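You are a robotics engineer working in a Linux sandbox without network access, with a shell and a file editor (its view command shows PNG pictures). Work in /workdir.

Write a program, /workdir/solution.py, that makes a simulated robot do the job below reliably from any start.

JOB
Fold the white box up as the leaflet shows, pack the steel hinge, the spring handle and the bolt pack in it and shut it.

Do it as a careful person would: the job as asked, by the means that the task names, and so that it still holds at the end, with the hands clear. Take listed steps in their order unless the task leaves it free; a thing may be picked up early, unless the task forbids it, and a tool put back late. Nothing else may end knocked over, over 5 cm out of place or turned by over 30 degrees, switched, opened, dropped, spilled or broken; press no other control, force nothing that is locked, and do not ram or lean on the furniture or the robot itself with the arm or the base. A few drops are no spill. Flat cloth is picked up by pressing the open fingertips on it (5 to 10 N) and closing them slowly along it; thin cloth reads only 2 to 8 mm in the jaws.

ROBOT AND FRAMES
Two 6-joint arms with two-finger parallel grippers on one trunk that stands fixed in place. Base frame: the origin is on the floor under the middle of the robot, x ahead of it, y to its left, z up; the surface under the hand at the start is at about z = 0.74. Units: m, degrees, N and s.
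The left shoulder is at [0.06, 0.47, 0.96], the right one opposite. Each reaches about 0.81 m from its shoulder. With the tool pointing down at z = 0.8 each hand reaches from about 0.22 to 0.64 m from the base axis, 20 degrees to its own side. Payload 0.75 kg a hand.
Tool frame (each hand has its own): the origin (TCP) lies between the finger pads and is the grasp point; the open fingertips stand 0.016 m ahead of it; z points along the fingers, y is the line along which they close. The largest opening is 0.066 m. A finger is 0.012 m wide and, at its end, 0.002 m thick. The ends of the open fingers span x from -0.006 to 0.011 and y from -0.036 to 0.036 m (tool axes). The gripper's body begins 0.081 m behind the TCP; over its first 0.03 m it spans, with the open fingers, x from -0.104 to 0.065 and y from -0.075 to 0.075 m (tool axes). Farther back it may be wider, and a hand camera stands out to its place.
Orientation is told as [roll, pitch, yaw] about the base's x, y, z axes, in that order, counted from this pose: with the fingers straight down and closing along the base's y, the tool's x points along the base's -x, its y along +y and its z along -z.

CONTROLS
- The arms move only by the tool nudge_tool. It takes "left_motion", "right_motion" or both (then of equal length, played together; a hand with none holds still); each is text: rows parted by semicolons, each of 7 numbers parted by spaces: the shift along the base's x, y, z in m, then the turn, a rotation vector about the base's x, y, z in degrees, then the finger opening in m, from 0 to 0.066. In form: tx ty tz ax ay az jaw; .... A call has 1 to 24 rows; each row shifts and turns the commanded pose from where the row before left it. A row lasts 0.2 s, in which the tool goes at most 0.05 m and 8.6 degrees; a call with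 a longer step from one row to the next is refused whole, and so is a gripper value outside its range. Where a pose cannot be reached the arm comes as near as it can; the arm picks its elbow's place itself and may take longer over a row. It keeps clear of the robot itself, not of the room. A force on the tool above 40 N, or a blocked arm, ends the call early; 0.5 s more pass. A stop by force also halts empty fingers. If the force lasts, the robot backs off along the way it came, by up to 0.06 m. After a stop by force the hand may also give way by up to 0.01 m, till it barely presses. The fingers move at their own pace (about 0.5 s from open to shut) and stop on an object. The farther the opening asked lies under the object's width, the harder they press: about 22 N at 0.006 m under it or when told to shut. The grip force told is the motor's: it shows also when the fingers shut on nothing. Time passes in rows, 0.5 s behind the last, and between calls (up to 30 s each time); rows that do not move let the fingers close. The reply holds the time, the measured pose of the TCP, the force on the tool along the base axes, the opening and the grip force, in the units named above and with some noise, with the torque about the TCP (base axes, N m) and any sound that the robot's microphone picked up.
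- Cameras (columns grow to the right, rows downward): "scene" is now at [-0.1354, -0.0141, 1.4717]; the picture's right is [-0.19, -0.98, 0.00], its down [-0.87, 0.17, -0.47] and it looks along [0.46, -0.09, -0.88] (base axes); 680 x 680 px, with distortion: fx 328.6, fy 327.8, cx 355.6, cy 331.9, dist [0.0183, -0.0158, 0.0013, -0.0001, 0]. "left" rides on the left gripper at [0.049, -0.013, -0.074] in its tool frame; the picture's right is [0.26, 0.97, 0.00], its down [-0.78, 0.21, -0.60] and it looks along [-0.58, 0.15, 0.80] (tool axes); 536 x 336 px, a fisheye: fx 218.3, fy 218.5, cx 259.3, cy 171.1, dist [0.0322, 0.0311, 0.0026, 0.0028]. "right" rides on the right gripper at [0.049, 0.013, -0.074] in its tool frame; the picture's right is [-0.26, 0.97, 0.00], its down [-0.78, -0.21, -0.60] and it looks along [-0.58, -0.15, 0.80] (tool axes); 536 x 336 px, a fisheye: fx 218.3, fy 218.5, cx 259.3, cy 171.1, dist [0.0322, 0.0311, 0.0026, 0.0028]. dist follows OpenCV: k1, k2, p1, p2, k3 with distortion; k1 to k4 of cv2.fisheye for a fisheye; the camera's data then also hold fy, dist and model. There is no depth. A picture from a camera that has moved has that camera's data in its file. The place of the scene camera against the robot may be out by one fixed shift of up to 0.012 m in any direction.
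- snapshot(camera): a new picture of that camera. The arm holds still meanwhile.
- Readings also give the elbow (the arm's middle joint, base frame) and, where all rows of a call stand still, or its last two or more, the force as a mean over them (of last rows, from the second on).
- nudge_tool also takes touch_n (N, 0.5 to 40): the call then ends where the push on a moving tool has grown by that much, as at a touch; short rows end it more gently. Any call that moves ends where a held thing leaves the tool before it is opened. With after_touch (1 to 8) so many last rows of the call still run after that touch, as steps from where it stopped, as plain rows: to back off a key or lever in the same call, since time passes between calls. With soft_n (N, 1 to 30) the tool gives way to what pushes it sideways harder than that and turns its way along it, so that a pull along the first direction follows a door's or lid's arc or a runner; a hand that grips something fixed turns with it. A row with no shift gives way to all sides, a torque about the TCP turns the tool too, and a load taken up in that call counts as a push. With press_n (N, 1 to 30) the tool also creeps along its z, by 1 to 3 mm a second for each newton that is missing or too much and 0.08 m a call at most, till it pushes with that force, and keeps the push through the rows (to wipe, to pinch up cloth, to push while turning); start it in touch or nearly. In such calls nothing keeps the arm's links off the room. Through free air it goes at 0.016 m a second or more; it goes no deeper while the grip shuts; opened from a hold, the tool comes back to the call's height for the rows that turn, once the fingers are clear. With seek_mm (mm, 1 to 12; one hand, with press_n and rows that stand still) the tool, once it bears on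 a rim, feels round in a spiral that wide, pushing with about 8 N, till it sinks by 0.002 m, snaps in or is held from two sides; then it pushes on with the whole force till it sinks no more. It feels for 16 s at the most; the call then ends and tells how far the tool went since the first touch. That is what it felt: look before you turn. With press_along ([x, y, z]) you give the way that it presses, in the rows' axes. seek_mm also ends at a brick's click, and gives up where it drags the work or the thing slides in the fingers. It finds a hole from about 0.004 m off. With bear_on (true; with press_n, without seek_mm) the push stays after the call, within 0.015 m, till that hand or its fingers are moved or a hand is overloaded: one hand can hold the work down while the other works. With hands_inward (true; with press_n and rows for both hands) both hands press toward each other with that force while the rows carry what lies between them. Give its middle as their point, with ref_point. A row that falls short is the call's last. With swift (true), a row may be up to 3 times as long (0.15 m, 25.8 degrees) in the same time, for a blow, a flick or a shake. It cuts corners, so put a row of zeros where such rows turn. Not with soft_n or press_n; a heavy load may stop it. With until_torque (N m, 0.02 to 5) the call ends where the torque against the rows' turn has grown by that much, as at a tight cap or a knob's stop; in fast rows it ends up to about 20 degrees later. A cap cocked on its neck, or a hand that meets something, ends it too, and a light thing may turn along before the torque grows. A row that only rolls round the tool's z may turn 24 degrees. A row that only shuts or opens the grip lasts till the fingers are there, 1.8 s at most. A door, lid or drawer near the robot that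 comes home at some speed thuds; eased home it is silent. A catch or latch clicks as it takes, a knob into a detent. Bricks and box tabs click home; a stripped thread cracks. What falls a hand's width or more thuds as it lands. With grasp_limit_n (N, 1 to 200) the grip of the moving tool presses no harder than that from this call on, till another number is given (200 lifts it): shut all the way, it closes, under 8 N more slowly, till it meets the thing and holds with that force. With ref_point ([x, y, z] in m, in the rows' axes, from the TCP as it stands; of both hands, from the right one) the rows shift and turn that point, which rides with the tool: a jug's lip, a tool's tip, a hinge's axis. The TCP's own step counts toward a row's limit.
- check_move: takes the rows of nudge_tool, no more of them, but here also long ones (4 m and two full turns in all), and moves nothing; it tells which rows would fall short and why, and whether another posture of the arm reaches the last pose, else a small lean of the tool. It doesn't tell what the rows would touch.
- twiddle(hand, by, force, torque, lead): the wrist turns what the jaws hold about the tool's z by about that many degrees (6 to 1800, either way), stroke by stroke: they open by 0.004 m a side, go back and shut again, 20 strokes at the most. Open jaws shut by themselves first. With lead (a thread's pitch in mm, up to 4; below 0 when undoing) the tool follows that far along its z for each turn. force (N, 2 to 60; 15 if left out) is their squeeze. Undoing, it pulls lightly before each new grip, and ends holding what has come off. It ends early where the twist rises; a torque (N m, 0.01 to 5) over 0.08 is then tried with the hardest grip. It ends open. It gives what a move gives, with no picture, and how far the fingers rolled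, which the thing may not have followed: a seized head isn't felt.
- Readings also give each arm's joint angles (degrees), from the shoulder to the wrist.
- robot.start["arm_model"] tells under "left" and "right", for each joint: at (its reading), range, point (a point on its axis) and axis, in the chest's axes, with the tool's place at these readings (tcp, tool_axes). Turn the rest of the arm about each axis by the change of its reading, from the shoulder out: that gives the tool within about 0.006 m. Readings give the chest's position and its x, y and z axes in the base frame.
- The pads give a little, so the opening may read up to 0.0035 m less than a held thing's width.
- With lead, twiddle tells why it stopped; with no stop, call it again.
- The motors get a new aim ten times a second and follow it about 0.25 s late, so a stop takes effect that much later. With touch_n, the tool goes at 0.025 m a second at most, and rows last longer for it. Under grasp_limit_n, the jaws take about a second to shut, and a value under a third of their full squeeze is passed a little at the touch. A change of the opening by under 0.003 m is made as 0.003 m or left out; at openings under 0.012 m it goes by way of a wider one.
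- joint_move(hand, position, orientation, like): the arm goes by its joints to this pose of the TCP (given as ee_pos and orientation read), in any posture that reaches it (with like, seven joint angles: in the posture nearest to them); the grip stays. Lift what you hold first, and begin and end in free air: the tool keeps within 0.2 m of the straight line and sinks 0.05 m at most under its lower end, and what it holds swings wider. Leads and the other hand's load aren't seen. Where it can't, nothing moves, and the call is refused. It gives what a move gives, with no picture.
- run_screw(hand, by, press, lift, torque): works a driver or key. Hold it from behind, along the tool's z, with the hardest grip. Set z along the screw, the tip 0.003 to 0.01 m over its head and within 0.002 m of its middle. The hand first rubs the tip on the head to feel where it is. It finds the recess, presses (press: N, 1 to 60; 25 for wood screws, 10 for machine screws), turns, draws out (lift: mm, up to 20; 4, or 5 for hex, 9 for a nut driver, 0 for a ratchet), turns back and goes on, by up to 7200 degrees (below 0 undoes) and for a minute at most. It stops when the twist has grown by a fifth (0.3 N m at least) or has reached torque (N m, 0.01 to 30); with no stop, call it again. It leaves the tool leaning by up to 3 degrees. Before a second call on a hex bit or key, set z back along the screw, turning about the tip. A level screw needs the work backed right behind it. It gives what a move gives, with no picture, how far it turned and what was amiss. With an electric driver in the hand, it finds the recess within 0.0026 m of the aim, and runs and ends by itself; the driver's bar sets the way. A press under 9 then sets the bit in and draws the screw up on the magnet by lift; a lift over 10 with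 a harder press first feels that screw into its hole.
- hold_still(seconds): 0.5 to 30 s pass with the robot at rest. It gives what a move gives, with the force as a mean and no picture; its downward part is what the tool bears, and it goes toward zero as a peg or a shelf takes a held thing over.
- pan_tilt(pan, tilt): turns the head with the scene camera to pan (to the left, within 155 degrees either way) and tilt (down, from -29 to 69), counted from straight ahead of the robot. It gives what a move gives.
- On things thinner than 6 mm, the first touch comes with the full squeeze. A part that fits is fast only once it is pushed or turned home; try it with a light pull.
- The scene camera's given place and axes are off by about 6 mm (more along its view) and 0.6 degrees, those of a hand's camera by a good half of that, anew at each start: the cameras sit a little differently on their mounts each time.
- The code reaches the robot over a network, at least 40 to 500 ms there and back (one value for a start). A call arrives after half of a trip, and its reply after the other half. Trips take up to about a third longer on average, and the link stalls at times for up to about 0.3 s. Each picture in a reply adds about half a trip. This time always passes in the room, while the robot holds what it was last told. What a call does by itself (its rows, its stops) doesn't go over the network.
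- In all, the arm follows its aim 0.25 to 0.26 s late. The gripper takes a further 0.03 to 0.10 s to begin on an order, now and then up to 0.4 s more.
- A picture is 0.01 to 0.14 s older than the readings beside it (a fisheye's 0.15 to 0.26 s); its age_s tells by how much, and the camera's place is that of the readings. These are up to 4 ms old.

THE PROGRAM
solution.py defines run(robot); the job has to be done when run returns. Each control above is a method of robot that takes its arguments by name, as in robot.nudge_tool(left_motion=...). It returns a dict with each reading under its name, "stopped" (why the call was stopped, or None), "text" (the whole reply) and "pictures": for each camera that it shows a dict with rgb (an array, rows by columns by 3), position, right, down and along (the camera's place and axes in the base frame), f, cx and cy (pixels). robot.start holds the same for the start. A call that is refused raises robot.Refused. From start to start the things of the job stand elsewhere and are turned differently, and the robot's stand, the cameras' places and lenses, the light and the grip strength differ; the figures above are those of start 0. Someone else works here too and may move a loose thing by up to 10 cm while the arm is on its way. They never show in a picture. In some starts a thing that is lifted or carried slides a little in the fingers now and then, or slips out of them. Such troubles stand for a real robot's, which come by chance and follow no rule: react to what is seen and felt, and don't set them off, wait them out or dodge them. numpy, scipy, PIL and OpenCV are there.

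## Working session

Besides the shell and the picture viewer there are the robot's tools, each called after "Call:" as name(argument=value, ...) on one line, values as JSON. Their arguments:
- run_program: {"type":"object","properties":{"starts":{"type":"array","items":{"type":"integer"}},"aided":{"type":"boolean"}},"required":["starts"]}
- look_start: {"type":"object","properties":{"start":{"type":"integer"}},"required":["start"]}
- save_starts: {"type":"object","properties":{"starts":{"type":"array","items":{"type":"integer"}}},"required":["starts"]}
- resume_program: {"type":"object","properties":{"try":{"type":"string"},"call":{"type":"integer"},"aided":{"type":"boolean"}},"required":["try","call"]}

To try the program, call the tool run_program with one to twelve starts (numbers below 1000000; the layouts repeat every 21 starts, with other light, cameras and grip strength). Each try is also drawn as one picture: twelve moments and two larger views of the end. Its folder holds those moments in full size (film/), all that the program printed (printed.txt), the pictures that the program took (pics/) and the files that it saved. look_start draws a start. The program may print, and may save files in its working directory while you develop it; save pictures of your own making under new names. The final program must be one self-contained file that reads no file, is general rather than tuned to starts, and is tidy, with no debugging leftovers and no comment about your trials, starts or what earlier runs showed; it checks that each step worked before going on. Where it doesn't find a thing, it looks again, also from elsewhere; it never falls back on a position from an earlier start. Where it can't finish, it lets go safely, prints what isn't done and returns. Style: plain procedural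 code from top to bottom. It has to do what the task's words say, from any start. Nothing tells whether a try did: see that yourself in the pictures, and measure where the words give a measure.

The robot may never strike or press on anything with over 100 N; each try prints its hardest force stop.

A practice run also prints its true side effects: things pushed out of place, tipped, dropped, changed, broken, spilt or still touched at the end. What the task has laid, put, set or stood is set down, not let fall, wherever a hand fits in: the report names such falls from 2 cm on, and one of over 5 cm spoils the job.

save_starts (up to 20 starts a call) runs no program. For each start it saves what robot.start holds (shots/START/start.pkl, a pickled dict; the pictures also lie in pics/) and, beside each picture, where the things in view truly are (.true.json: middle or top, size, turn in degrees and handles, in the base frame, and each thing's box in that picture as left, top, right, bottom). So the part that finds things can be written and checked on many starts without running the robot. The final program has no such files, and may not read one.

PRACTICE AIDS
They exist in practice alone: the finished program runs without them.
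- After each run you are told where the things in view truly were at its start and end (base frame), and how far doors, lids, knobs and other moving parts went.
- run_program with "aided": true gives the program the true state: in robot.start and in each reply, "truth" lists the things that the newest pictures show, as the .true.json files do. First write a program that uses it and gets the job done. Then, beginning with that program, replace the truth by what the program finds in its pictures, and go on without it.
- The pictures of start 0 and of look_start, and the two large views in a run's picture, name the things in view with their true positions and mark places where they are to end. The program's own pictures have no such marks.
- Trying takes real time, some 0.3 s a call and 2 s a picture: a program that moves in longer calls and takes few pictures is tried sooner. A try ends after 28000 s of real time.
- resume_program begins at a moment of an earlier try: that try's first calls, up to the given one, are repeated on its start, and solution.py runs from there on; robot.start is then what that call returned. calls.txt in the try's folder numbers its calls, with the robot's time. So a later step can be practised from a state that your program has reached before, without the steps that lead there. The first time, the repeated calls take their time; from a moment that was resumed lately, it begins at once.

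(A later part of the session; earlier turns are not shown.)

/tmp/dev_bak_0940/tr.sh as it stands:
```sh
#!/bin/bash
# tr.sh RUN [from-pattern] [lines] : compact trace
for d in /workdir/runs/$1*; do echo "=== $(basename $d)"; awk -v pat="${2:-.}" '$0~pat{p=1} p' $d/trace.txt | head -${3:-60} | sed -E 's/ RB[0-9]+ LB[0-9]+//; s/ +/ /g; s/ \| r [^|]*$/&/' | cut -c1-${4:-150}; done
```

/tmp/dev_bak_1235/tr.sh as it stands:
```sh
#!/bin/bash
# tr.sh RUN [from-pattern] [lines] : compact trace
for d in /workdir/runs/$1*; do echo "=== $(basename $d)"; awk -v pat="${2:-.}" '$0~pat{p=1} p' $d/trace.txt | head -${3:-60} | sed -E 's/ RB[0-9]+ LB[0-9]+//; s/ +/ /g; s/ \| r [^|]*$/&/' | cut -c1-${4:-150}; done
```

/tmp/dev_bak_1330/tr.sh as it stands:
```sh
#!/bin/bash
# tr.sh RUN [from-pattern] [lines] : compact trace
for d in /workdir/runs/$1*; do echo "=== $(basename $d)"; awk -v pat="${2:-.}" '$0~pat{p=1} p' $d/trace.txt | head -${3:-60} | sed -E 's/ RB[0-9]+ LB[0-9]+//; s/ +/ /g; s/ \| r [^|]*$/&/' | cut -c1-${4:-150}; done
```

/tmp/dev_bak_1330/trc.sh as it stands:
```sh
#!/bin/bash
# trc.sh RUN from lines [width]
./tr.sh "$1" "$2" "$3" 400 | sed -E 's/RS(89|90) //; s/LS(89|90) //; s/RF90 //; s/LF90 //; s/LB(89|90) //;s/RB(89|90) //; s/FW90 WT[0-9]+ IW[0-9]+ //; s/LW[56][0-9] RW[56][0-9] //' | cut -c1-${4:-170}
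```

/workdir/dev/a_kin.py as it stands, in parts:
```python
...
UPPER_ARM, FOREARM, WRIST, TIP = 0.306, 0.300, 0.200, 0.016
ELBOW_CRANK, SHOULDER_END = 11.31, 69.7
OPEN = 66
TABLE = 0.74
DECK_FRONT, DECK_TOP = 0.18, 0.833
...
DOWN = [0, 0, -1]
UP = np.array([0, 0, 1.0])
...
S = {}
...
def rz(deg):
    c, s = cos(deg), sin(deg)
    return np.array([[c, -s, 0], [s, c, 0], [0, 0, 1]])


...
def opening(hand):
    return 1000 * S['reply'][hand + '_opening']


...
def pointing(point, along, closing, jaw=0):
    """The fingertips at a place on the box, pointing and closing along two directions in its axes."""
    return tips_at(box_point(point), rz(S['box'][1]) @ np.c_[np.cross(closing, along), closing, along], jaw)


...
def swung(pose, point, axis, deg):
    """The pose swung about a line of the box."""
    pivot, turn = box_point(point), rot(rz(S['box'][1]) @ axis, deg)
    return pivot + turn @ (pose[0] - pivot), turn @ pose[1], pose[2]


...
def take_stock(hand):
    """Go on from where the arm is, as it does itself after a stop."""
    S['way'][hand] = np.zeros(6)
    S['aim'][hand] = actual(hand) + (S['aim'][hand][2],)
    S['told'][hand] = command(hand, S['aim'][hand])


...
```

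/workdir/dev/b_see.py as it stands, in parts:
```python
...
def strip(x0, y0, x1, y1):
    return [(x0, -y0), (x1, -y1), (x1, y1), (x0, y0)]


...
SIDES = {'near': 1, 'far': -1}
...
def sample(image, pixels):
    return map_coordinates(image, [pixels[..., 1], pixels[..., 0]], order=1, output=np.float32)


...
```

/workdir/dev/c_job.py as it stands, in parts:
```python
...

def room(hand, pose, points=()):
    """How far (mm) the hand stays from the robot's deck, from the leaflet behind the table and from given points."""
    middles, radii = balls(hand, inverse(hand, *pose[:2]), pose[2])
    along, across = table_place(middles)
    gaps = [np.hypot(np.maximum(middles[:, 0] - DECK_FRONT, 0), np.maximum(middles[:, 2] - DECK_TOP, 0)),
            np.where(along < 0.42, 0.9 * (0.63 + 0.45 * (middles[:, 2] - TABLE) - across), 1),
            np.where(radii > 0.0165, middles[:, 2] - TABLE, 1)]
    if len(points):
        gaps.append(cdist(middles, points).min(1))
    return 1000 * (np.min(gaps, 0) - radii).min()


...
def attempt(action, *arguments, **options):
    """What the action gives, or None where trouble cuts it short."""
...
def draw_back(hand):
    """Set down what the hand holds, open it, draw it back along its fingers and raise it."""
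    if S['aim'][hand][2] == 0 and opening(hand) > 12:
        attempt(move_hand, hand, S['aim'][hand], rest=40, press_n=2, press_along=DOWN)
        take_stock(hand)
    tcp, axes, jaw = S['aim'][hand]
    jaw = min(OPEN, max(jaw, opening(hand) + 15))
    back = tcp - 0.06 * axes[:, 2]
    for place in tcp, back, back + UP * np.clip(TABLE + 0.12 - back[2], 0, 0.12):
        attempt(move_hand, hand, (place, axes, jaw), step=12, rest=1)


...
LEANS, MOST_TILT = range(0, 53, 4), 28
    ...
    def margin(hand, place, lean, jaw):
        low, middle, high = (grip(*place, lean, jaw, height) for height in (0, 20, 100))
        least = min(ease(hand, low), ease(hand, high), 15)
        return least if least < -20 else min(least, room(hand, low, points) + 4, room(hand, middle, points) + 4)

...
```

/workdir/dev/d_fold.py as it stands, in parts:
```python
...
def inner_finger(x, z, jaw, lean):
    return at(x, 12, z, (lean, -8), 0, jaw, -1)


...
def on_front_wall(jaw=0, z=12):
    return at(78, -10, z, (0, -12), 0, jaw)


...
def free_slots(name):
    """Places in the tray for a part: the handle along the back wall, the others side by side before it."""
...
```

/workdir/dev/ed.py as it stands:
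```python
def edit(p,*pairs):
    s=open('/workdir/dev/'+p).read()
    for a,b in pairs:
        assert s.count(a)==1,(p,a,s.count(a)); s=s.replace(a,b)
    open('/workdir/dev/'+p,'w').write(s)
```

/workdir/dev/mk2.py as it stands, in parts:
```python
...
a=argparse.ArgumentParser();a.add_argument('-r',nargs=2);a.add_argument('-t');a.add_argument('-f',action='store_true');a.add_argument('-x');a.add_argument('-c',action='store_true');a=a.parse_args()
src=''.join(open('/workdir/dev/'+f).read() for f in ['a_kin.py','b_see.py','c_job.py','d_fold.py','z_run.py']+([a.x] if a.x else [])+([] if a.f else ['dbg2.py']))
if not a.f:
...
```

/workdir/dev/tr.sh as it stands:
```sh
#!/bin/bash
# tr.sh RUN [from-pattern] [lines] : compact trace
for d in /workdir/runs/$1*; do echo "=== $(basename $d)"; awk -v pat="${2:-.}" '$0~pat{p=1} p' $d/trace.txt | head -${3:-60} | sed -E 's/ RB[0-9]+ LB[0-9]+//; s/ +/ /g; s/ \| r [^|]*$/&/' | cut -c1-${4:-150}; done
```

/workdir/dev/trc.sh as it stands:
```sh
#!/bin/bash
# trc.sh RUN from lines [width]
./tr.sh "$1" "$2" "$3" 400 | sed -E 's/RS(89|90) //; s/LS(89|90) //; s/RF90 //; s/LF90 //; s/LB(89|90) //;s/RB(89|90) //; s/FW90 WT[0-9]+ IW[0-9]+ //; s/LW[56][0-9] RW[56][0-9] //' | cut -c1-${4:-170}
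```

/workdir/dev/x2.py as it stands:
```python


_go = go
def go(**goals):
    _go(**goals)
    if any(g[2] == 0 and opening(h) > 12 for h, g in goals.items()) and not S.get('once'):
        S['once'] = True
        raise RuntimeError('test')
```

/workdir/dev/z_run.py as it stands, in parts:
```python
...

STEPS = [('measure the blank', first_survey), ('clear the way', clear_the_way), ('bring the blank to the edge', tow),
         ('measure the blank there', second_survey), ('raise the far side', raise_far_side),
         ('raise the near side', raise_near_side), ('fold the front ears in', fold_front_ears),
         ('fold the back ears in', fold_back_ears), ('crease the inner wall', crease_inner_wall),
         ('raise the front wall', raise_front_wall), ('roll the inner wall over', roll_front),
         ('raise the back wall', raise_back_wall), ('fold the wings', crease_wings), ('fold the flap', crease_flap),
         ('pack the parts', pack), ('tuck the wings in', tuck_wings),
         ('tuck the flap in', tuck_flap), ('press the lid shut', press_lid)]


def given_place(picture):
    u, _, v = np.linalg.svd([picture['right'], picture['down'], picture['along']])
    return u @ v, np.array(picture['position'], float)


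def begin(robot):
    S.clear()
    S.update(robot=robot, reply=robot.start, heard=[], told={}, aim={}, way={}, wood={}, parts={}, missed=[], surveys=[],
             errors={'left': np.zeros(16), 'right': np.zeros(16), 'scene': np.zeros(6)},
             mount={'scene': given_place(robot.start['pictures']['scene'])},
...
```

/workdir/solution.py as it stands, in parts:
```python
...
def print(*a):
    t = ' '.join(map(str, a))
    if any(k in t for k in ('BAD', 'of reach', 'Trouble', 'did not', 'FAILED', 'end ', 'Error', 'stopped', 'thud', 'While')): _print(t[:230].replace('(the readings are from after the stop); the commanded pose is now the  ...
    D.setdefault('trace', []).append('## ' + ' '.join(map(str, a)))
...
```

Call:
resume_program(try="086_start976", call=337, aided=true)

```text
start 976: the program ran to its end; ended at 896 s after 58 calls; force stops 0; side effects: spring handle was let fall 4 cm into its place; picture: runs/088_start976/film.png
truly, at the start (base frame, m): white box middle [0.354, -0.209, 0.741], turned 145.0 degrees; steel hinge middle [0.363, 0.011, 0.749], turned -115.0 degrees; white box inside top [0.353, -0.211, 0.743], turned 145.0 degrees; spring handle middle [0.484, 0.043, 0.752], turned -123.0 degrees; bolt pack middle [0.587, -0.056, 0.75], turned -158.0 degrees; white box right front ear middle [0.324, -0.056, 0.741], turned to -0.0 degrees (shut 90.0, open 0.0); white box inner wall middle [0.451, -0.073, 0.741], turned to -0.0 degrees (shut 90.0, open 0.0); white box left back ear middle [0.384, -0.362, 0.741], turned to 0.0 degrees (shut 90.0, open 0.0); white box wall top middle [0.434, -0.097, 0.741], turned to -0.0 degrees (shut 90.0, open 0.0); white box left side middle [0.446, -0.275, 0.741], turned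 to -0.0 degrees (shut 90.0, open 0.0); white box back wall middle [0.291, -0.297, 0.741], turned to -0.0 degrees (shut 90.0, open 0.0); white box front wall middle [0.417, -0.121, 0.741], turned to -0.0 degrees (shut 90.0, open 0.0); white box right side middle [0.262, -0.143, 0.741], turned to -0.0 degrees (shut 90.0, open 0.0); white box left lid wing middle [0.313, -0.443, 0.741], turned to 0.0 degrees (shut 90.0, open 0.0); white box left front ear middle [0.508, -0.187, 0.741], turned to -0.0 degrees (shut 90.0, open 0.0); leaflet middle [0.641, -0.421, 0.873], turned -134.0 degrees
truly, at the end (base frame, m): white box middle [0.396, 0.007, 0.741], turned 163.0 degrees; steel hinge middle [0.434, 0.022, 0.752], turned 73.0 degrees; white box inside top [0.395, 0.006, 0.743], turned 163.0 degrees; spring handle middle [0.386, -0.026, 0.755], turned -18.0 degrees; bolt pack middle [0.372, 0.034, 0.753], turned -108.0 degrees; white box lid flap middle [0.32, -0.237, 0.863], turned to 71.7 degrees (shut 90.0, open 0.0); white box lid middle [0.338, -0.18, 0.802], turned to 10.1 degrees (shut 90.0, open 0.0); white box left lid wing middle [0.428, -0.201, 0.818], turned to 60.3 degrees (shut 90.0, open 0.0); white box right lid wing middle [0.251, -0.147, 0.818], turned to 59.4 degrees (shut 90.0, open 0.0); white box right front ear middle [0.364, 0.099, 0.769], turned to 89.6 degrees (shut 90.0, open 0.0); white box wall top middle [0.419, 0.082, 0.795], turned to 83.4 degrees (shut 90.0, open 0.0); white box front wall middle [0.42, 0.085, 0.768], turned to 89.5 degrees (shut 90.0, open 0.0); white box inner wall middle [0.418, 0.079, 0.769], turned to 95.8 degrees (shut 90.0, open 0.0); white box right side middle [0.312, 0.033, 0.768], turned to 88.9 degrees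 (shut 90.0, open 0.0); leaflet middle [0.641, -0.421, 0.873], turned -134.0 degrees; white box back wall middle [0.364, -0.094, 0.751], turned to 21.7 degrees (shut 90.0, open 0.0)
truly, parts that move: white box right front ear turns from 90 (shut) to 0 (open) degrees: -0 at the start, -10 to 137.5 on the way, 89.6 at the end; white box inner wall turns from 90 (shut) to 0 (open) degrees: -0 at the start, -0 to 111 on the way, 95.8 at the end; white box left back ear turns from 90 (shut) to 0 (open) degrees: 0 at the start, -8.6 to 149.5 on the way, 88.6 at the end; white box wall top turns from 90 (shut) to 0 (open) degrees: -0 at the start, -0 to 100.4 on the way, 83.4 at the end; white box left side turns from 90 (shut) to 0 (open) degrees: -0 at the start, -0 to 138.8 on the way, 88.9 at the end; white box back wall turns from 90 (shut) to 0 (open) degrees: -0 at the start, -1.2 to 42.7 on the way, 21.7 at the end; white box front wall turns from 90 (shut) to 0 (open) degrees: -0 at the start, -0 to 90.6 on the way, 89.5 at the end; white box right side turns from 90 (shut) to 0 (open) degrees: -0 at the start, -8.1 to 139.5 on the way, 88.9 at the end
Trouble in pack: test
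It did not yet work to pack.
end 395 s285 n275 a73 RS89 LS89 RF90 LF90 RB90 LB89 FW90 WT83 IW96 BW22 LID10 LW60 RW59 FL72 click, click
```

```bash
cd /workdir/dev; ./trc.sh 088 '== pack' 45 150
```

```text
=== 088_start976
## == pack 337
## 338 look s 1,-0,0 BW~20 LID~12 | s284 n274 a73 LID10 FL72
339 s284 n274 a73 BW22 LID10 FL72 | r -173,-255,118 e -1,-0,-3 F -6,8,-1 j66 L5
342 s284 n274 a73 BW22 LID10 FL72 | r -164,-264,11 e -2,-0,-5 F -6,6,2 j48 L5
343 s284 n274 a73 BW22 LID10 FL72 | r -163,-265,-0 e -1,-1,-15 F -9,9,6 j48 L6
344 s284 n274 a73 BW22 LID10 FL72 | r -163,-266,0 e -1,-2,-15 F -8,8,5 j23 L6
345 s284 n274 a73 BW22 LID10 FL72 | r -165,-264,15 e -2,-1,-20 F 7,-9,-6 j23 L5
347 s284 n274 a73 BW22 LID10 FL72 | r -166,-262,83 e -3,1,-11 F -1,-0,-5 j22 L5
348 s284 n274 a73 BW22 LID10 FL72 | r -165,-263,92 e -3,1,-11 F 2,-2,-5 j22 L5
349 s284 n274 a73 BW22 LID10 FL72 | r -37,8,95 e -3,3,-8 F 1,-0,-4 j22 L-1
## Trouble in pack: test
## It did not yet work to pack.
351 s284 n274 a73 BW22 LID10 FL72 | l 258,181,224 e -0,-1,4 F 0,-0,2 j66 L-3
353 s284 n274 a73 BW22 LID10 FL72 | r -35,7,44 e 2,-2,-51 F 1,-1,0 j22 L0
354 s284 n274 a73 BW22 LID10 FL72 | r -35,7,43 e 0,1,-0 F -3,1,2 j37 L0
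355 s284 n274 a73 BW22 LID10 FL72 | r -36,2,93 e -1,3,-10 F 2,0,-3 j37 L-1
356 s284 n274 a73 BW22 LID10 FL72 | r -37,1,95 e -1,2,-9 F 5,-2,-2 j37 L-1
358 s284 n274 a73 BW22 LID10 FL72 | r -412,-21,242 e -0,1,2 F 2,-3,2 j66 L9
## 359 look s 1,-0,0 BW~20 LID~12 | s284 n274 a73 BW22 LID10 FL72
360 s284 n274 a73 BW22 LID10 FL72 | l 250,-123,123 e 1,0,1 F 1,10,-0 j66 L-1
363 s284 n274 a73 BW22 LID10 FL72 | l 248,-138,17 e -1,-1,2 F 1,9,2 j42 L-1
364 s284 n274 a73 BW22 LID10 FL72 | l 248,-140,5 e -1,-4,-11 F 2,7,5 j42 L-1
365 s284 n274 a73 BW22 LID10 FL72 | l 247,-141,4 e -2,-4,-11 F 1,10,6 j17 L-1
366 s284 n274 a73 BW22 LID10 FL72 | l 248,-137,13 e -1,-1,-22 F -2,-6,-6 j17 L-1
368 s284 n274 a73 BW22 LID10 FL72 | l 248,-135,87 e -1,1,-7 F -1,-2,-6 j17 L-1
369 s284 n274 a73 BW22 LID10 FL72 | l 248,-134,96 e -1,2,-8 F -0,-2,-8 j17 L-1
370 s284 n274 a73 BW22 LID10 FL72 | l 15,-33,101 e -1,2,-3 F 5,10,-2 j17 L-8
371 s284 n274 a73 BW22 LID10 FL72 | l 15,-33,17 e -1,2,-2 F -1,-1,0 j17 L-8
372 s284 n274 a73 BW22 LID10 FL72 | l 15,-34,9 e -1,1,-9 F 1,1,4 j17 L-8
373 s285 n275 a73 BW22 LID10 FL72 | l 15,-34,10 e -0,1,-8 F 1,0,0 j27 L-8
374 s285 n275 a73 BW22 LID10 FL72 | l 21,-33,127 e 0,2,-11 F -1,-1,-3 j27 L-8
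376 s285 n275 a73 BW22 LID10 FL72 | l 258,179,228 e -0,-3,8 F -2,-4,1 j66 L-3
## 376 carry steel hinge left (180, (8, 8)) to 324,296 was off -5,2
## 377 look s 1,-1,0 BW~20 LID~12 | s285 n275 a73 BW22 LID10 FL72
378 s285 n275 a73 BW22 LID10 FL72 | r -39,-168,101 e -2,1,-7 F -5,3,2 j66 L23
381 s285 n275 a73 BW22 LID10 FL72 | r 0,-208,12 e -3,2,-7 F -8,4,3 j66 L21
382 s285 n275 a73 BW22 LID10 FL72 | r 1,-209,4 e -2,2,-15 F -6,4,3 j66 L22
383 s285 n275 a73 BW22 LID10 FL72 | r 2,-209,5 e -1,1,-15 F 0,1,1 j39 L22
384 s285 n275 a73 BW22 LID10 FL72 | r -2,-206,17 e -4,4,-22 F 9,-6,-5 j39 L21
386 s285 n275 a73 BW22 LID10 FL72 | r 2,-208,94 e -1,2,-10 F 8,-6,-3 j39 L21
387 s285 n275 a73 BW22 LID10 FL72 | r 2,-209,103 e -1,1,-9 F 6,-2,-4 j39 L21
388 s285 n275 a73 BW22 LID10 FL72 | r 26,31,103 e -3,4,-7 F 9,-3,-3 j39 L23
389 s285 n275 a73 BW22 LID10 FL72 | r 26,31,15 e -2,4,-6 F 2,-0,1 j39 L23
390 s285 n275 a73 BW22 LID10 FL72 | r 27,30,10 e -1,3,-11 F -1,1,4 j39 L24
391 s285 n275 a73 BW22 LID10 FL72 | r 27,30,10 e -1,3,-11 F 2,-1,-1 j50 L24
```

```bash
cd /workdir/dev; cat > /tmp/e7.py <<'EOF'
import sys; sys.path.insert(0,'/workdir/dev')
from ed import edit
edit('c_job.py',
("""    if S['aim'][hand][2] == 0 and opening(hand) > 12:
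        attempt(move_hand, hand, S['aim'][hand], rest=40, press_n=2, press_along=DOWN)
        take_stock(hand)
""","""    tcp, axes, jaw = S['aim'][hand]
    if jaw == 0 and opening(hand) > 12:
        attempt(feel_down, hand, [(tcp - UP * max(tcp[2] - TABLE - 0.03, 0), axes, jaw)])
        take_stock(hand)
"""))
EOF
python3 /tmp/e7.py; ./mk2.py -r 086_start976 pack -t pack -x x2.py
```

```text
try 086_start976 call 337 772.1
```

Call:
resume_program(try="086_start976", call=337, aided=true)

```text
start 976: the program ran to its end; ended at 892 s after 58 calls; force stops 0; side effects: none; picture: runs/089_start976/film.png
truly, at the start (base frame, m): white box middle [0.354, -0.209, 0.741], turned 145.0 degrees; steel hinge middle [0.363, 0.011, 0.749], turned -115.0 degrees; white box inside top [0.353, -0.211, 0.743], turned 145.0 degrees; spring handle middle [0.484, 0.043, 0.752], turned -123.0 degrees; bolt pack middle [0.587, -0.056, 0.75], turned -158.0 degrees; white box right front ear middle [0.324, -0.056, 0.741], turned to -0.0 degrees (shut 90.0, open 0.0); white box inner wall middle [0.451, -0.073, 0.741], turned to -0.0 degrees (shut 90.0, open 0.0); white box left back ear middle [0.384, -0.362, 0.741], turned to 0.0 degrees (shut 90.0, open 0.0); white box wall top middle [0.434, -0.097, 0.741], turned to -0.0 degrees (shut 90.0, open 0.0); white box left side middle [0.446, -0.275, 0.741], turned to -0.0 degrees (shut 90.0, open 0.0); white box back wall middle [0.291, -0.297, 0.741], turned to -0.0 degrees (shut 90.0, open 0.0); white box front wall middle [0.417, -0.121, 0.741], turned to -0.0 degrees (shut 90.0, open 0.0); white box right side middle [0.262, -0.143, 0.741], turned to -0.0 degrees (shut 90.0, open 0.0); white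 box left lid wing middle [0.313, -0.443, 0.741], turned to 0.0 degrees (shut 90.0, open 0.0); white box left front ear middle [0.508, -0.187, 0.741], turned to -0.0 degrees (shut 90.0, open 0.0); leaflet middle [0.641, -0.421, 0.873], turned -134.0 degrees
truly, at the end (base frame, m): white box middle [0.395, 0.007, 0.741], turned 163.0 degrees; steel hinge middle [0.435, 0.022, 0.752], turned 73.0 degrees; white box inside top [0.395, 0.006, 0.743], turned 163.0 degrees; spring handle middle [0.382, -0.026, 0.755], turned -17.0 degrees; bolt pack middle [0.373, 0.034, 0.753], turned -106.0 degrees; white box lid flap middle [0.32, -0.237, 0.863], turned to 71.7 degrees (shut 90.0, open 0.0); white box lid middle [0.338, -0.18, 0.801], turned to 10.1 degrees (shut 90.0, open 0.0); white box left lid wing middle [0.428, -0.201, 0.818], turned to 60.3 degrees (shut 90.0, open 0.0); white box right lid wing middle [0.251, -0.147, 0.818], turned to 59.4 degrees (shut 90.0, open 0.0); white box right front ear middle [0.363, 0.099, 0.769], turned to 89.6 degrees (shut 90.0, open 0.0); white box wall top middle [0.419, 0.082, 0.795], turned to 83.4 degrees (shut 90.0, open 0.0); white box front wall middle [0.42, 0.085, 0.768], turned to 89.5 degrees (shut 90.0, open 0.0); white box inner wall middle [0.418, 0.079, 0.769], turned to 95.8 degrees (shut 90.0, open 0.0); white box right side middle [0.312, 0.033, 0.768], turned to 88.9 degrees (shut 90.0, open 0.0); leaflet middle [0.641, -0.421, 0.873], turned -134.0 degrees; white box back wall middle [0.364, -0.094, 0.751], turned to 21.6 degrees (shut 90.0, open 0.0)
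truly, parts that move: white box right front ear turns from 90 (shut) to 0 (open) degrees: -0 at the start, -0 to 89.6 on the way, 89.6 at the end; white box inner wall turns from 90 (shut) to 0 (open) degrees: -0 at the start, -0 to 95.8 on the way, 95.8 at the end; white box left back ear turns from 90 (shut) to 0 (open) degrees: 0 at the start, 0 to 88.6 on the way, 88.6 at the end; white box wall top turns from 90 (shut) to 0 (open) degrees: -0 at the start, -0 to 83.4 on the way, 83.4 at the end; white box left side turns from 90 (shut) to 0 (open) degrees: -0 at the start, -0 to 88.9 on the way, 88.9 at the end; white box back wall turns from 90 (shut) to 0 (open) degrees: -0 at the start, -0 to 21.8 on the way, 21.6 at the end; white box front wall turns from 90 (shut) to 0 (open) degrees: -0 at the start, -0 to 89.5 on the way, 89.5 at the end; white box right side turns from 90 (shut) to 0 (open) degrees: -0 at the start, -0 to 88.9 on the way, 88.9 at the end
Trouble in pack: test
It did not yet work to pack.
end 395 s284 n274 a73 RS89 LS89 RF90 LF90 RB90 LB89 FW90 WT83 IW96 BW22 LID10 LW60 RW59 FL72 click, click
```

```bash
cd /workdir/dev; ./trc.sh 089 'Trouble' 10 150
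```

```text
=== 089_start976
## Trouble in pack: test
## It did not yet work to pack.
351 s284 n274 a73 BW22 LID10 FL72 | l 258,182,224 e 0,-1,4 F 0,1,3 j66 L-3
352 s284 n274 a73 BW22 LID10 FL72 | r -37,9,19 e -1,1,5 F 1,0,0 j22 L-1
353 s284 n274 a73 BW22 LID10 FL72 | r -38,9,2 e -1,1,-12 F -0,-0,3 j22 L-1
354 s285 n275 a73 BW22 LID10 FL72 | r -38,9,2 e 0,-0,0 F 3,-1,1 j37 L-1
355 s284 n274 a73 BW22 LID10 FL72 | r -40,2,52 e -3,2,-10 F 1,0,-4 j37 L-2
356 s284 n274 a73 BW22 LID10 FL72 | r -40,2,94 e -2,2,-10 F 1,-0,-4 j37 L-2
358 s284 n274 a73 BW22 LID10 FL72 | r -412,-21,244 e -1,1,4 F 2,-2,2 j66 L9
## 359 look s 1,-0,0 BW~20 LID~12 | s284 n274 a73 BW22 LID10 FL72
```

```bash
cd /workdir/dev; cp -r /workdir/dev /tmp/dev_bak_1550; ./mk2.py -f; cd /workdir; wc solution.py; python3 -m pyflakes solution.py 2>&1 | head; awk 'length>130{print FILENAME": "FNR": "length}' solution.py; awk 'length>120' solution.py | wc -l; grep -n "open(\|pickle\|truth\|print" solution.py; python3 - <<'EOF'
import ast,re
src=open('/workdir/solution.py').read(); t=ast.parse(src)
names=[n.name for n in t.body if isinstance(n,ast.FunctionDef)]
for n in t.body:
    if isinstance(n,ast.Assign):
        for x in ast.walk(n.targets[0]):
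            if isinstance(x,ast.Name): names.append(x.id)
    if isinstance(n,(ast.Import,ast.ImportFrom)): names+=[a.asname or a.name for a in n.names]
print('unused',[n for n in names if len(re.findall(r'\b%s\b'%n,src))<2])
print('dups',{n for n in names if names.count(n)>1})
for f in ast.walk(t):
    if isinstance(f,ast.FunctionDef):
        stores={x.id for x in ast.walk(f) if isinstance(x,ast.Name) and isinstance(x.ctx,ast.Store)}|{a.arg for a in f.args.args}
        loads={x.id for x in ast.walk(f) if isinstance(x,ast.Name) and isinstance(x.ctx,ast.Load)}
        if stores-loads-{'_'}: print(f.name,stores-loads-{'_'})
EOF
grep -n '#' solution.py | cut -c1-170
```

```text
 1819 10675 81446 solution.py
python3.13: No module named pyflakes
solution.py: 156: 135
solution.py: 821: 135
solution.py: 1044: 131
solution.py: 1050: 134
solution.py: 1536: 133
solution.py: 1735: 133
25
892:        print(f'Trouble in {action.__name__}: {trouble}')
1607:def footprint(name, place):
1619:    others = [footprint(other, place) for other, place in S['parts'].items() if other != name]
1620:    overlaps = [sum(cv2.intersectConvexConvex(footprint(name, slot), other)[0] for other in others) for slot in slots]
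1808:        print(f'It did not yet work to {task}.')
1817:            print('Not done:', '; '.join(task for task, _ in STEPS[number:]))
1819:    print('The box is folded, packed and shut.')
unused ['run']
dups set()
29:# Degrees by which the soft joints trail their command and rest beyond it.
33:# The robot, its latest reply, and all that has been measured so far.
37:# ---------------------------------------------------------------- geometry and kinematics
173:# ---------------------------------------------------------------- poses
226:# ---------------------------------------------------------------- motion
367:# ---------------------------------------------------------------- the box's shape
473:# ---------------------------------------------------------------- pictures
612:# ---------------------------------------------------------------- finding the box
703:# ---------------------------------------------------------------- calibration on the flat blank
705:# The outline of an open fingertip as the hand's camera sees it, in tool axes (mm).
708:# How far off these are apt to be: joints (degrees), their give (degrees per N m), a camera's axes and place (mm).
776:# ---------------------------------------------------------------- finding the table and the parts
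778:# For each part: its length and width, and the height of its outline (mm).
833:                # Only the middle of the shiny handle stands out, for its flanks mirror what it lies on.
842:# ---------------------------------------------------------------- looking
847:# Survey views: the place on the blank to look at, then which way, how far and how rolled the hand leans.
994:# ---------------------------------------------------------------- carrying the parts
996:# For each grip: its width, the widest opening before it (mm), and how far askew (degrees) the fingers may close.
1163:# ---------------------------------------------------------------- bringing the blank to the table's edge
1165:# Degrees by which the fingertip turns in a slot before it takes the blank along.
1235:# ---------------------------------------------------------------- sides and ears
1237:# Card springs back to about two thirds of its deepest bend, if that is kept up for so many seconds.
1390:# ---------------------------------------------------------------- the front wall
1486:# ---------------------------------------------------------------- lid, wings and flap
1605:# ---------------------------------------------------------------- packing
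1646:# ---------------------------------------------------------------- shutting
1772:# ---------------------------------------------------------------- the job
```

```bash
cd /workdir/dev; awk 'length>120{print FILENAME":"FNR":"$0}' a_kin.py b_see.py c_job.py d_fold.py z_run.py
```

```text
a_kin.py:156:    return min(1000 * (UPPER_ARM + FOREARM - far), 2 * (SHOULDER_END - 0.7 - q[1]), 120 - abs(q[3]), 2 * (q[4] - 12), 2 * (118 - q[4]),
a_kin.py:355:    """From above, press the fingertips on the card at the pose and keep up the push; the card creeps along with them."""
b_see.py:153:    deck = [(DECK_FRONT + 0.008, y, DECK_TOP) for y in np.linspace(-0.7, 0.5, 9)] + [(0, 0.5, DECK_TOP), (0, -0.7, DECK_TOP)]
b_see.py:224:    """Where in the plane and at which heading a shape best covers the marks and its rim doesn't, and how well (up to 1)."""
b_see.py:455:    return (2 * marks - 1) * known * sample(view['clear'], pixels) * (across > S['edge'] - 0.04) * (across < 0.66) * (along < S['end'])
b_see.py:469:                    outline = np.array(strip(-42, 9, 42, 9) if on_card else strip(-48, 7, 48, 7)) @ rz(heading)[:2, :2].T
c_job.py:7:FIRST_SURVEY = {'left': [((110, 0), 0, 30, 0), ((110, 0), -25, 35, -35), ((110, 0), 20, 35, 40), ((130, 30), -10, 20, 10)],
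c_job.py:11:                 'right': [((0, -60), 50, 42, 10), ((20, -60), -45, 38, 0), ((20, -30), 0, 28, -90), ((-60, -40), 0, 0, -125),
c_job.py:156:GRIPS = {'spring handle': (22, OPEN, 40), 'steel hinge': (16, 44, 30), 'bolt pack': (40, OPEN, 20), 'leaves': (46, OPEN, 10)}
c_job.py:190:    """The best hand, turn against the part, leans at both ends and goal for carrying it, and the least room (mm) left."""
c_job.py:203:        ends = [(margin(hand, goal, lean, width + 6), rank, lean, goal) for rank, goal in enumerate(goals[hand]) for lean in LEANS]
c_job.py:209:                    plans.append((min(first, last) + (first + last) / 2 - cost, hand, turn, (lean, end_lean), goal, min(first, last)))
d_fold.py:192:        return swung(swung(flat, (sx * 78.3, sy * 86.5, 0), (0, 0, -sx * sy), angle), (0, sy * 86.5, 1.5), (sy, 0, 0), -3)
d_fold.py:304:    """Stand the front wall up with the outer finger, while the inner one takes the inner wall over the ears and down."""
d_fold.py:308:    approach(left=astride_front(90, -10, 40) if rolled else inner_finger(175, 135, 60, -47), right=shifted(on_floor(), 85 * UP))
d_fold.py:313:            (80, 88, 60, -47), (58, 88, 60, -47), (47, 87, 60, -47), (46, 84, 58, -45), (46, 75, 55, -38), (43, 64, 54, -28),
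d_fold.py:374:    move(left=[tipped(8), tipped(4), tipped(0), on_front_wall(z=10)], right=[arc(angle, 222) for angle in (10, 15, 20, 25)], step=15)
d_fold.py:390:        return pointing(crease + (112 + back) * way + (0, SIDES[side] * 82.5, 0) + 27 * out, -along, np.cross(along, out), jaw)
d_fold.py:476:        plans = [(name, *plan_carry(name, dict.fromkeys(HANDS, free_slots(name)))) for name in PARTS if name not in packed]
d_fold.py:558:        return {'left': [on_wing('near', *place) for place in places], 'right': [on_wing('far', *place) for place in places]}
d_fold.py:573:    for place in (88, 18, 35), (88, 18, 5), (88, 18, -22), (91, 26, -22), (91, 34, -22), (91, 42, -22), (91, 52, -20), (91, 62, -10):
d_fold.py:577:    S['folds'].update({'back wall': 88, 'lid': 58, 'near wing': 90, 'far wing': 90, 'near back ear': 90, 'far back ear': 90})
d_fold.py:590:    for lid, *place, x in ((60, 122, OPEN, 27, -86), (61, 114, 54, 27, -82), (62, 107, 45, 25, -79), (65, 104, 41, 23, -77),
d_fold.py:591:                           (71, 104, 41, 23, -77), (78, 104, 41, 23, -77), (85, 104, 41, 22, -77), (85, 103, OPEN, 17, -88)):
z_run.py:20:    S.update(robot=robot, reply=robot.start, heard=[], told={}, aim={}, way={}, wood={}, parts={}, missed=[], surveys=[],
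```

```bash
cd /workdir/dev; cat > /tmp/e8.py <<'EOF'
import sys; sys.path.insert(0,'/workdir/dev')
from ed import edit
edit('a_kin.py',
("""    return min(1000 * (UPPER_ARM + FOREARM - far), 2 * (SHOULDER_END - 0.7 - q[1]), 120 - abs(q[3]), 2 * (q[4] - 12), 2 * (118 - q[4]),
               168 - abs(q[5]))""","""    return min(1000 * (UPPER_ARM + FOREARM - far), 2 * (SHOULDER_END - 0.7 - q[1]), 120 - abs(q[3]),
               2 * (q[4] - 12), 2 * (118 - q[4]), 168 - abs(q[5]))"""),
("From above, press the fingertips on the card at the pose and keep up the push; the card creeps along with them.","From above, press the fingertips on the card and keep up the push; the card creeps along with them."))
edit('b_see.py',
("""    deck = [(DECK_FRONT + 0.008, y, DECK_TOP) for y in np.linspace(-0.7, 0.5, 9)] + [(0, 0.5, DECK_TOP), (0, -0.7, DECK_TOP)]
""","""    deck = [(DECK_FRONT + 0.008, y, DECK_TOP) for y in np.linspace(-0.7, 0.5, 9)]
    deck += [(0, 0.5, DECK_TOP), (0, -0.7, DECK_TOP)]
"""),
("Where in the plane and at which heading a shape best covers the marks and its rim doesn't, and how well (up to 1).","The place and heading at which a shape best covers the marks and its rim doesn't, and how well (up to 1)."),
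("""    return (2 * marks - 1) * known * sample(view['clear'], pixels) * (across > S['edge'] - 0.04) * (across < 0.66) * (along < S['end'])
""","""    within = (across > S['edge'] - 0.04) & (across < 0.66) & (along < S['end'])
    return (2 * marks - 1) * known * sample(view['clear'], pixels) * within
"""),
("""                    outline = np.array(strip(-42, 9, 42, 9) if on_card else strip(-48, 7, 48, 7)) @ rz(heading)[:2, :2].T
""","""                    core = strip(-42, 9, 42, 9) if on_card else strip(-48, 7, 48, 7)
                    outline = np.array(core) @ rz(heading)[:2, :2].T
"""))
s=open('c_job.py').read()
a=s.index('FIRST_SURVEY = '); b=s.index('\n\ndef room')
s=s[:a]+"""FIRST_SURVEY = {
    'left': [((110, 0), 0, 30, 0), ((110, 0), -25, 35, -35), ((110, 0), 20, 35, 40), ((130, 30), -10, 20, 10)],
    'right': [((60, 0), 0, 30, 0), ((60, 0), -20, 20, -50), ((60, 0), 0, 5, -90), ((80, 0), 30, 20, 50)]}
SECOND_SURVEY = {
    'left': [((60, 0), 20, 30, -20), ((60, 20), 0, 0, -45), ((60, 20), 0, 12, 45), ((100, 0), -50, 45, 45),
             ((40, -30), -35, 30, 105), ((40, 0), 0, 0, 125)],
    'right': [((0, -60), 50, 42, 10), ((20, -60), -45, 38, 0), ((20, -30), 0, 28, -90), ((-60, -40), 0, 0, -125),
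              ((-60, -20), 0, 5, 20), ((-60, -30), 0, 0, 130)]}
"""+s[b:]
open('c_job.py','w').write(s)
edit('c_job.py',
("""'bolt pack': (40, OPEN, 20), 'leaves'""","""'bolt pack': (40, OPEN, 20),
         'leaves'"""),
("The best hand, turn against the part, leans at both ends and goal for carrying it, and the least room (mm) left.","The best hand, turn against the part, leans at both ends and goal, and the least room (mm) that they leave."),
("""        ends = [(margin(hand, goal, lean, width + 6), rank, lean, goal) for rank, goal in enumerate(goals[hand]) for lean in LEANS]
""","""        ends = [(margin(hand, goal, lean, width + 6), rank, lean, goal)
                for rank, goal in enumerate(goals[hand]) for lean in LEANS]
"""),
("""                    plans.append((min(first, last) + (first + last) / 2 - cost, hand, turn, (lean, end_lean), goal, min(first, last)))
""","""                    least = min(first, last)
                    plans.append((least + (first + last) / 2 - cost, hand, turn, (lean, end_lean), goal, least))
"""))
edit('d_fold.py',
("""        return swung(swung(flat, (sx * 78.3, sy * 86.5, 0), (0, 0, -sx * sy), angle), (0, sy * 86.5, 1.5), (sy, 0, 0), -3)
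""","""        bent = swung(flat, (sx * 78.3, sy * 86.5, 0), (0, 0, -sx * sy), angle)
        return swung(bent, (0, sy * 86.5, 1.5), (sy, 0, 0), -3)
"""),
("Stand the front wall up with the outer finger, while the inner one takes the inner wall over the ears and down.","Stand the front wall up with one finger, while the other takes the inner wall over the ears and down."),
("""inner_finger(175, 135, 60, -47), right=""","""inner_finger(175, 135, 60, -47),
             right="""),
("""            (80, 88, 60, -47), (58, 88, 60, -47), (47, 87, 60, -47), (46, 84, 58, -45), (46, 75, 55, -38), (43, 64, 54, -28),
            (42, 54, 53, -20), (43, 43, 51, -13), (46, 32, 46, -6), (51, 23, 40, 0), (57, 17, 34, 4))])
""","""            (80, 88, 60, -47), (58, 88, 60, -47), (47, 87, 60, -47), (46, 84, 58, -45), (46, 75, 55, -38),
            (43, 64, 54, -28), (42, 54, 53, -20), (43, 43, 51, -13), (46, 32, 46, -6), (51, 23, 40, 0),
            (57, 17, 34, 4))])
"""),
("""on_front_wall(z=10)], right=""","""on_front_wall(z=10)],
         right="""),
("""        return pointing(crease + (112 + back) * way + (0, SIDES[side] * 82.5, 0) + 27 * out, -along, np.cross(along, out), jaw)
""","""        point = crease + (112 + back) * way + (0, SIDES[side] * 82.5, 0) + 27 * out
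        return pointing(point, -along, np.cross(along, out), jaw)
"""),
("""free_slots(name)))) for name in PARTS if name not in packed]""","""free_slots(name))))
                 for name in PARTS if name not in packed]"""),
("""for place in places], 'right': [on_wing""","""for place in places],
                'right': [on_wing"""),
("""    for place in (88, 18, 35), (88, 18, 5), (88, 18, -22), (91, 26, -22), (91, 34, -22), (91, 42, -22), (91, 52, -20), (91, 62, -10):
""","""    for place in ((88, 18, 35), (88, 18, 5), (88, 18, -22), (91, 26, -22), (91, 34, -22), (91, 42, -22),
                  (91, 52, -20), (91, 62, -10)):
"""),
("""    S['folds'].update({'back wall': 88, 'lid': 58, 'near wing': 90, 'far wing': 90, 'near back ear': 90, 'far back ear': 90})
""","""    S['folds'].update({'back wall': 88, 'lid': 58, 'near wing': 90, 'far wing': 90, 'near back ear': 90,
                       'far back ear': 90})
"""),
("""(62, 107, 45, 25, -79), (65, 104, 41, 23, -77),
                           (71, 104, 41, 23, -77), (78, 104, 41, 23, -77), (85, 104, 41, 22, -77), (85, 103, OPEN, 17, -88)):
""","""(62, 107, 45, 25, -79),
                           (65, 104, 41, 23, -77), (71, 104, 41, 23, -77), (78, 104, 41, 23, -77),
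                           (85, 104, 41, 22, -77), (85, 103, OPEN, 17, -88)):
"""))
s=open('z_run.py').read()
a=s.index('STEPS = '); b=s.index('\n\ndef given_place')
s=s[:a]+"""STEPS = [('measure the blank', first_survey),
         ('clear the way', clear_the_way),
         ('bring the blank to the edge', tow),
         ('measure the blank there', second_survey),
         ('raise the far side', raise_far_side),
         ('raise the near side', raise_near_side),
         ('fold the front ears in', fold_front_ears),
         ('fold the back ears in', fold_back_ears),
         ('crease the inner wall', crease_inner_wall),
         ('raise the front wall', raise_front_wall),
         ('roll the inner wall over', roll_front),
         ('raise the back wall', raise_back_wall),
         ('fold the wings', crease_wings),
         ('fold the flap', crease_flap),
         ('pack the parts', pack),
         ('tuck the wings in', tuck_wings),
         ('tuck the flap in', tuck_flap),
         ('press the lid shut', press_lid)]
"""+s[b:]
open('z_run.py','w').write(s)
edit('z_run.py',("""missed=[], surveys=[],
             errors=""","""missed=[],
             surveys=[], errors="""))
EOF
python3 /tmp/e8.py; ./mk2.py -f; awk 'length>120{print FILENAME":"FNR":"$0}' ../solution.py; tail -50 ../solution.py; python3 -c "print([s%21 for s in (1118,1140,1163,1188,1211,1233,1255,1277,1299,1302,1326,1353)])"
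```

```text
         ('fold the front ears in', fold_front_ears),
         ('fold the back ears in', fold_back_ears),
         ('crease the inner wall', crease_inner_wall),
         ('raise the front wall', raise_front_wall),
         ('roll the inner wall over', roll_front),
         ('raise the back wall', raise_back_wall),
         ('fold the wings', crease_wings),
         ('fold the flap', crease_flap),
         ('pack the parts', pack),
         ('tuck the wings in', tuck_wings),
         ('tuck the flap in', tuck_flap),
         ('press the lid shut', press_lid)]


def given_place(picture):
    u, _, v = np.linalg.svd([picture['right'], picture['down'], picture['along']])
    return u @ v, np.array(picture['position'], float)


def begin(robot):
    S.clear()
    S.update(robot=robot, reply=robot.start, heard=[], told={}, aim={}, way={}, wood={}, parts={}, missed=[],
             surveys=[], errors={'left': np.zeros(16), 'right': np.zeros(16), 'scene': np.zeros(6)},
             mount={'scene': given_place(robot.start['pictures']['scene'])},
             box=(on_table(0.1, 0.4), 45.0), folds=dict.fromkeys(PANELS, 0.0), end=0.64, anchored=False)
    for hand in HANDS:
        (tcp, tool), (axes, eye) = reading(hand), given_place(robot.start['pictures'][hand])
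        S['mount'][hand] = axes @ tool, (eye - tcp) @ tool
        S['aim'][hand] = tcp, tool, OPEN
    for hand in HANDS:
        settle(hand)


def carry_out(task, step):
    """Try a step until its own check says that it has worked."""
    for _ in range(3):
        if attempt(step):
            return True
        print(f'It did not yet work to {task}.')
        let_go()
    return False


def run(robot):
    begin(robot)
    for number, (task, step) in enumerate(STEPS):
        if not carry_out(task, step):
            print('Not done:', '; '.join(task for task, _ in STEPS[number:]))
            return
    print('The box is folded, packed and shut.')
[5, 6, 8, 12, 14, 15, 16, 17, 18, 0, 3, 9]
```

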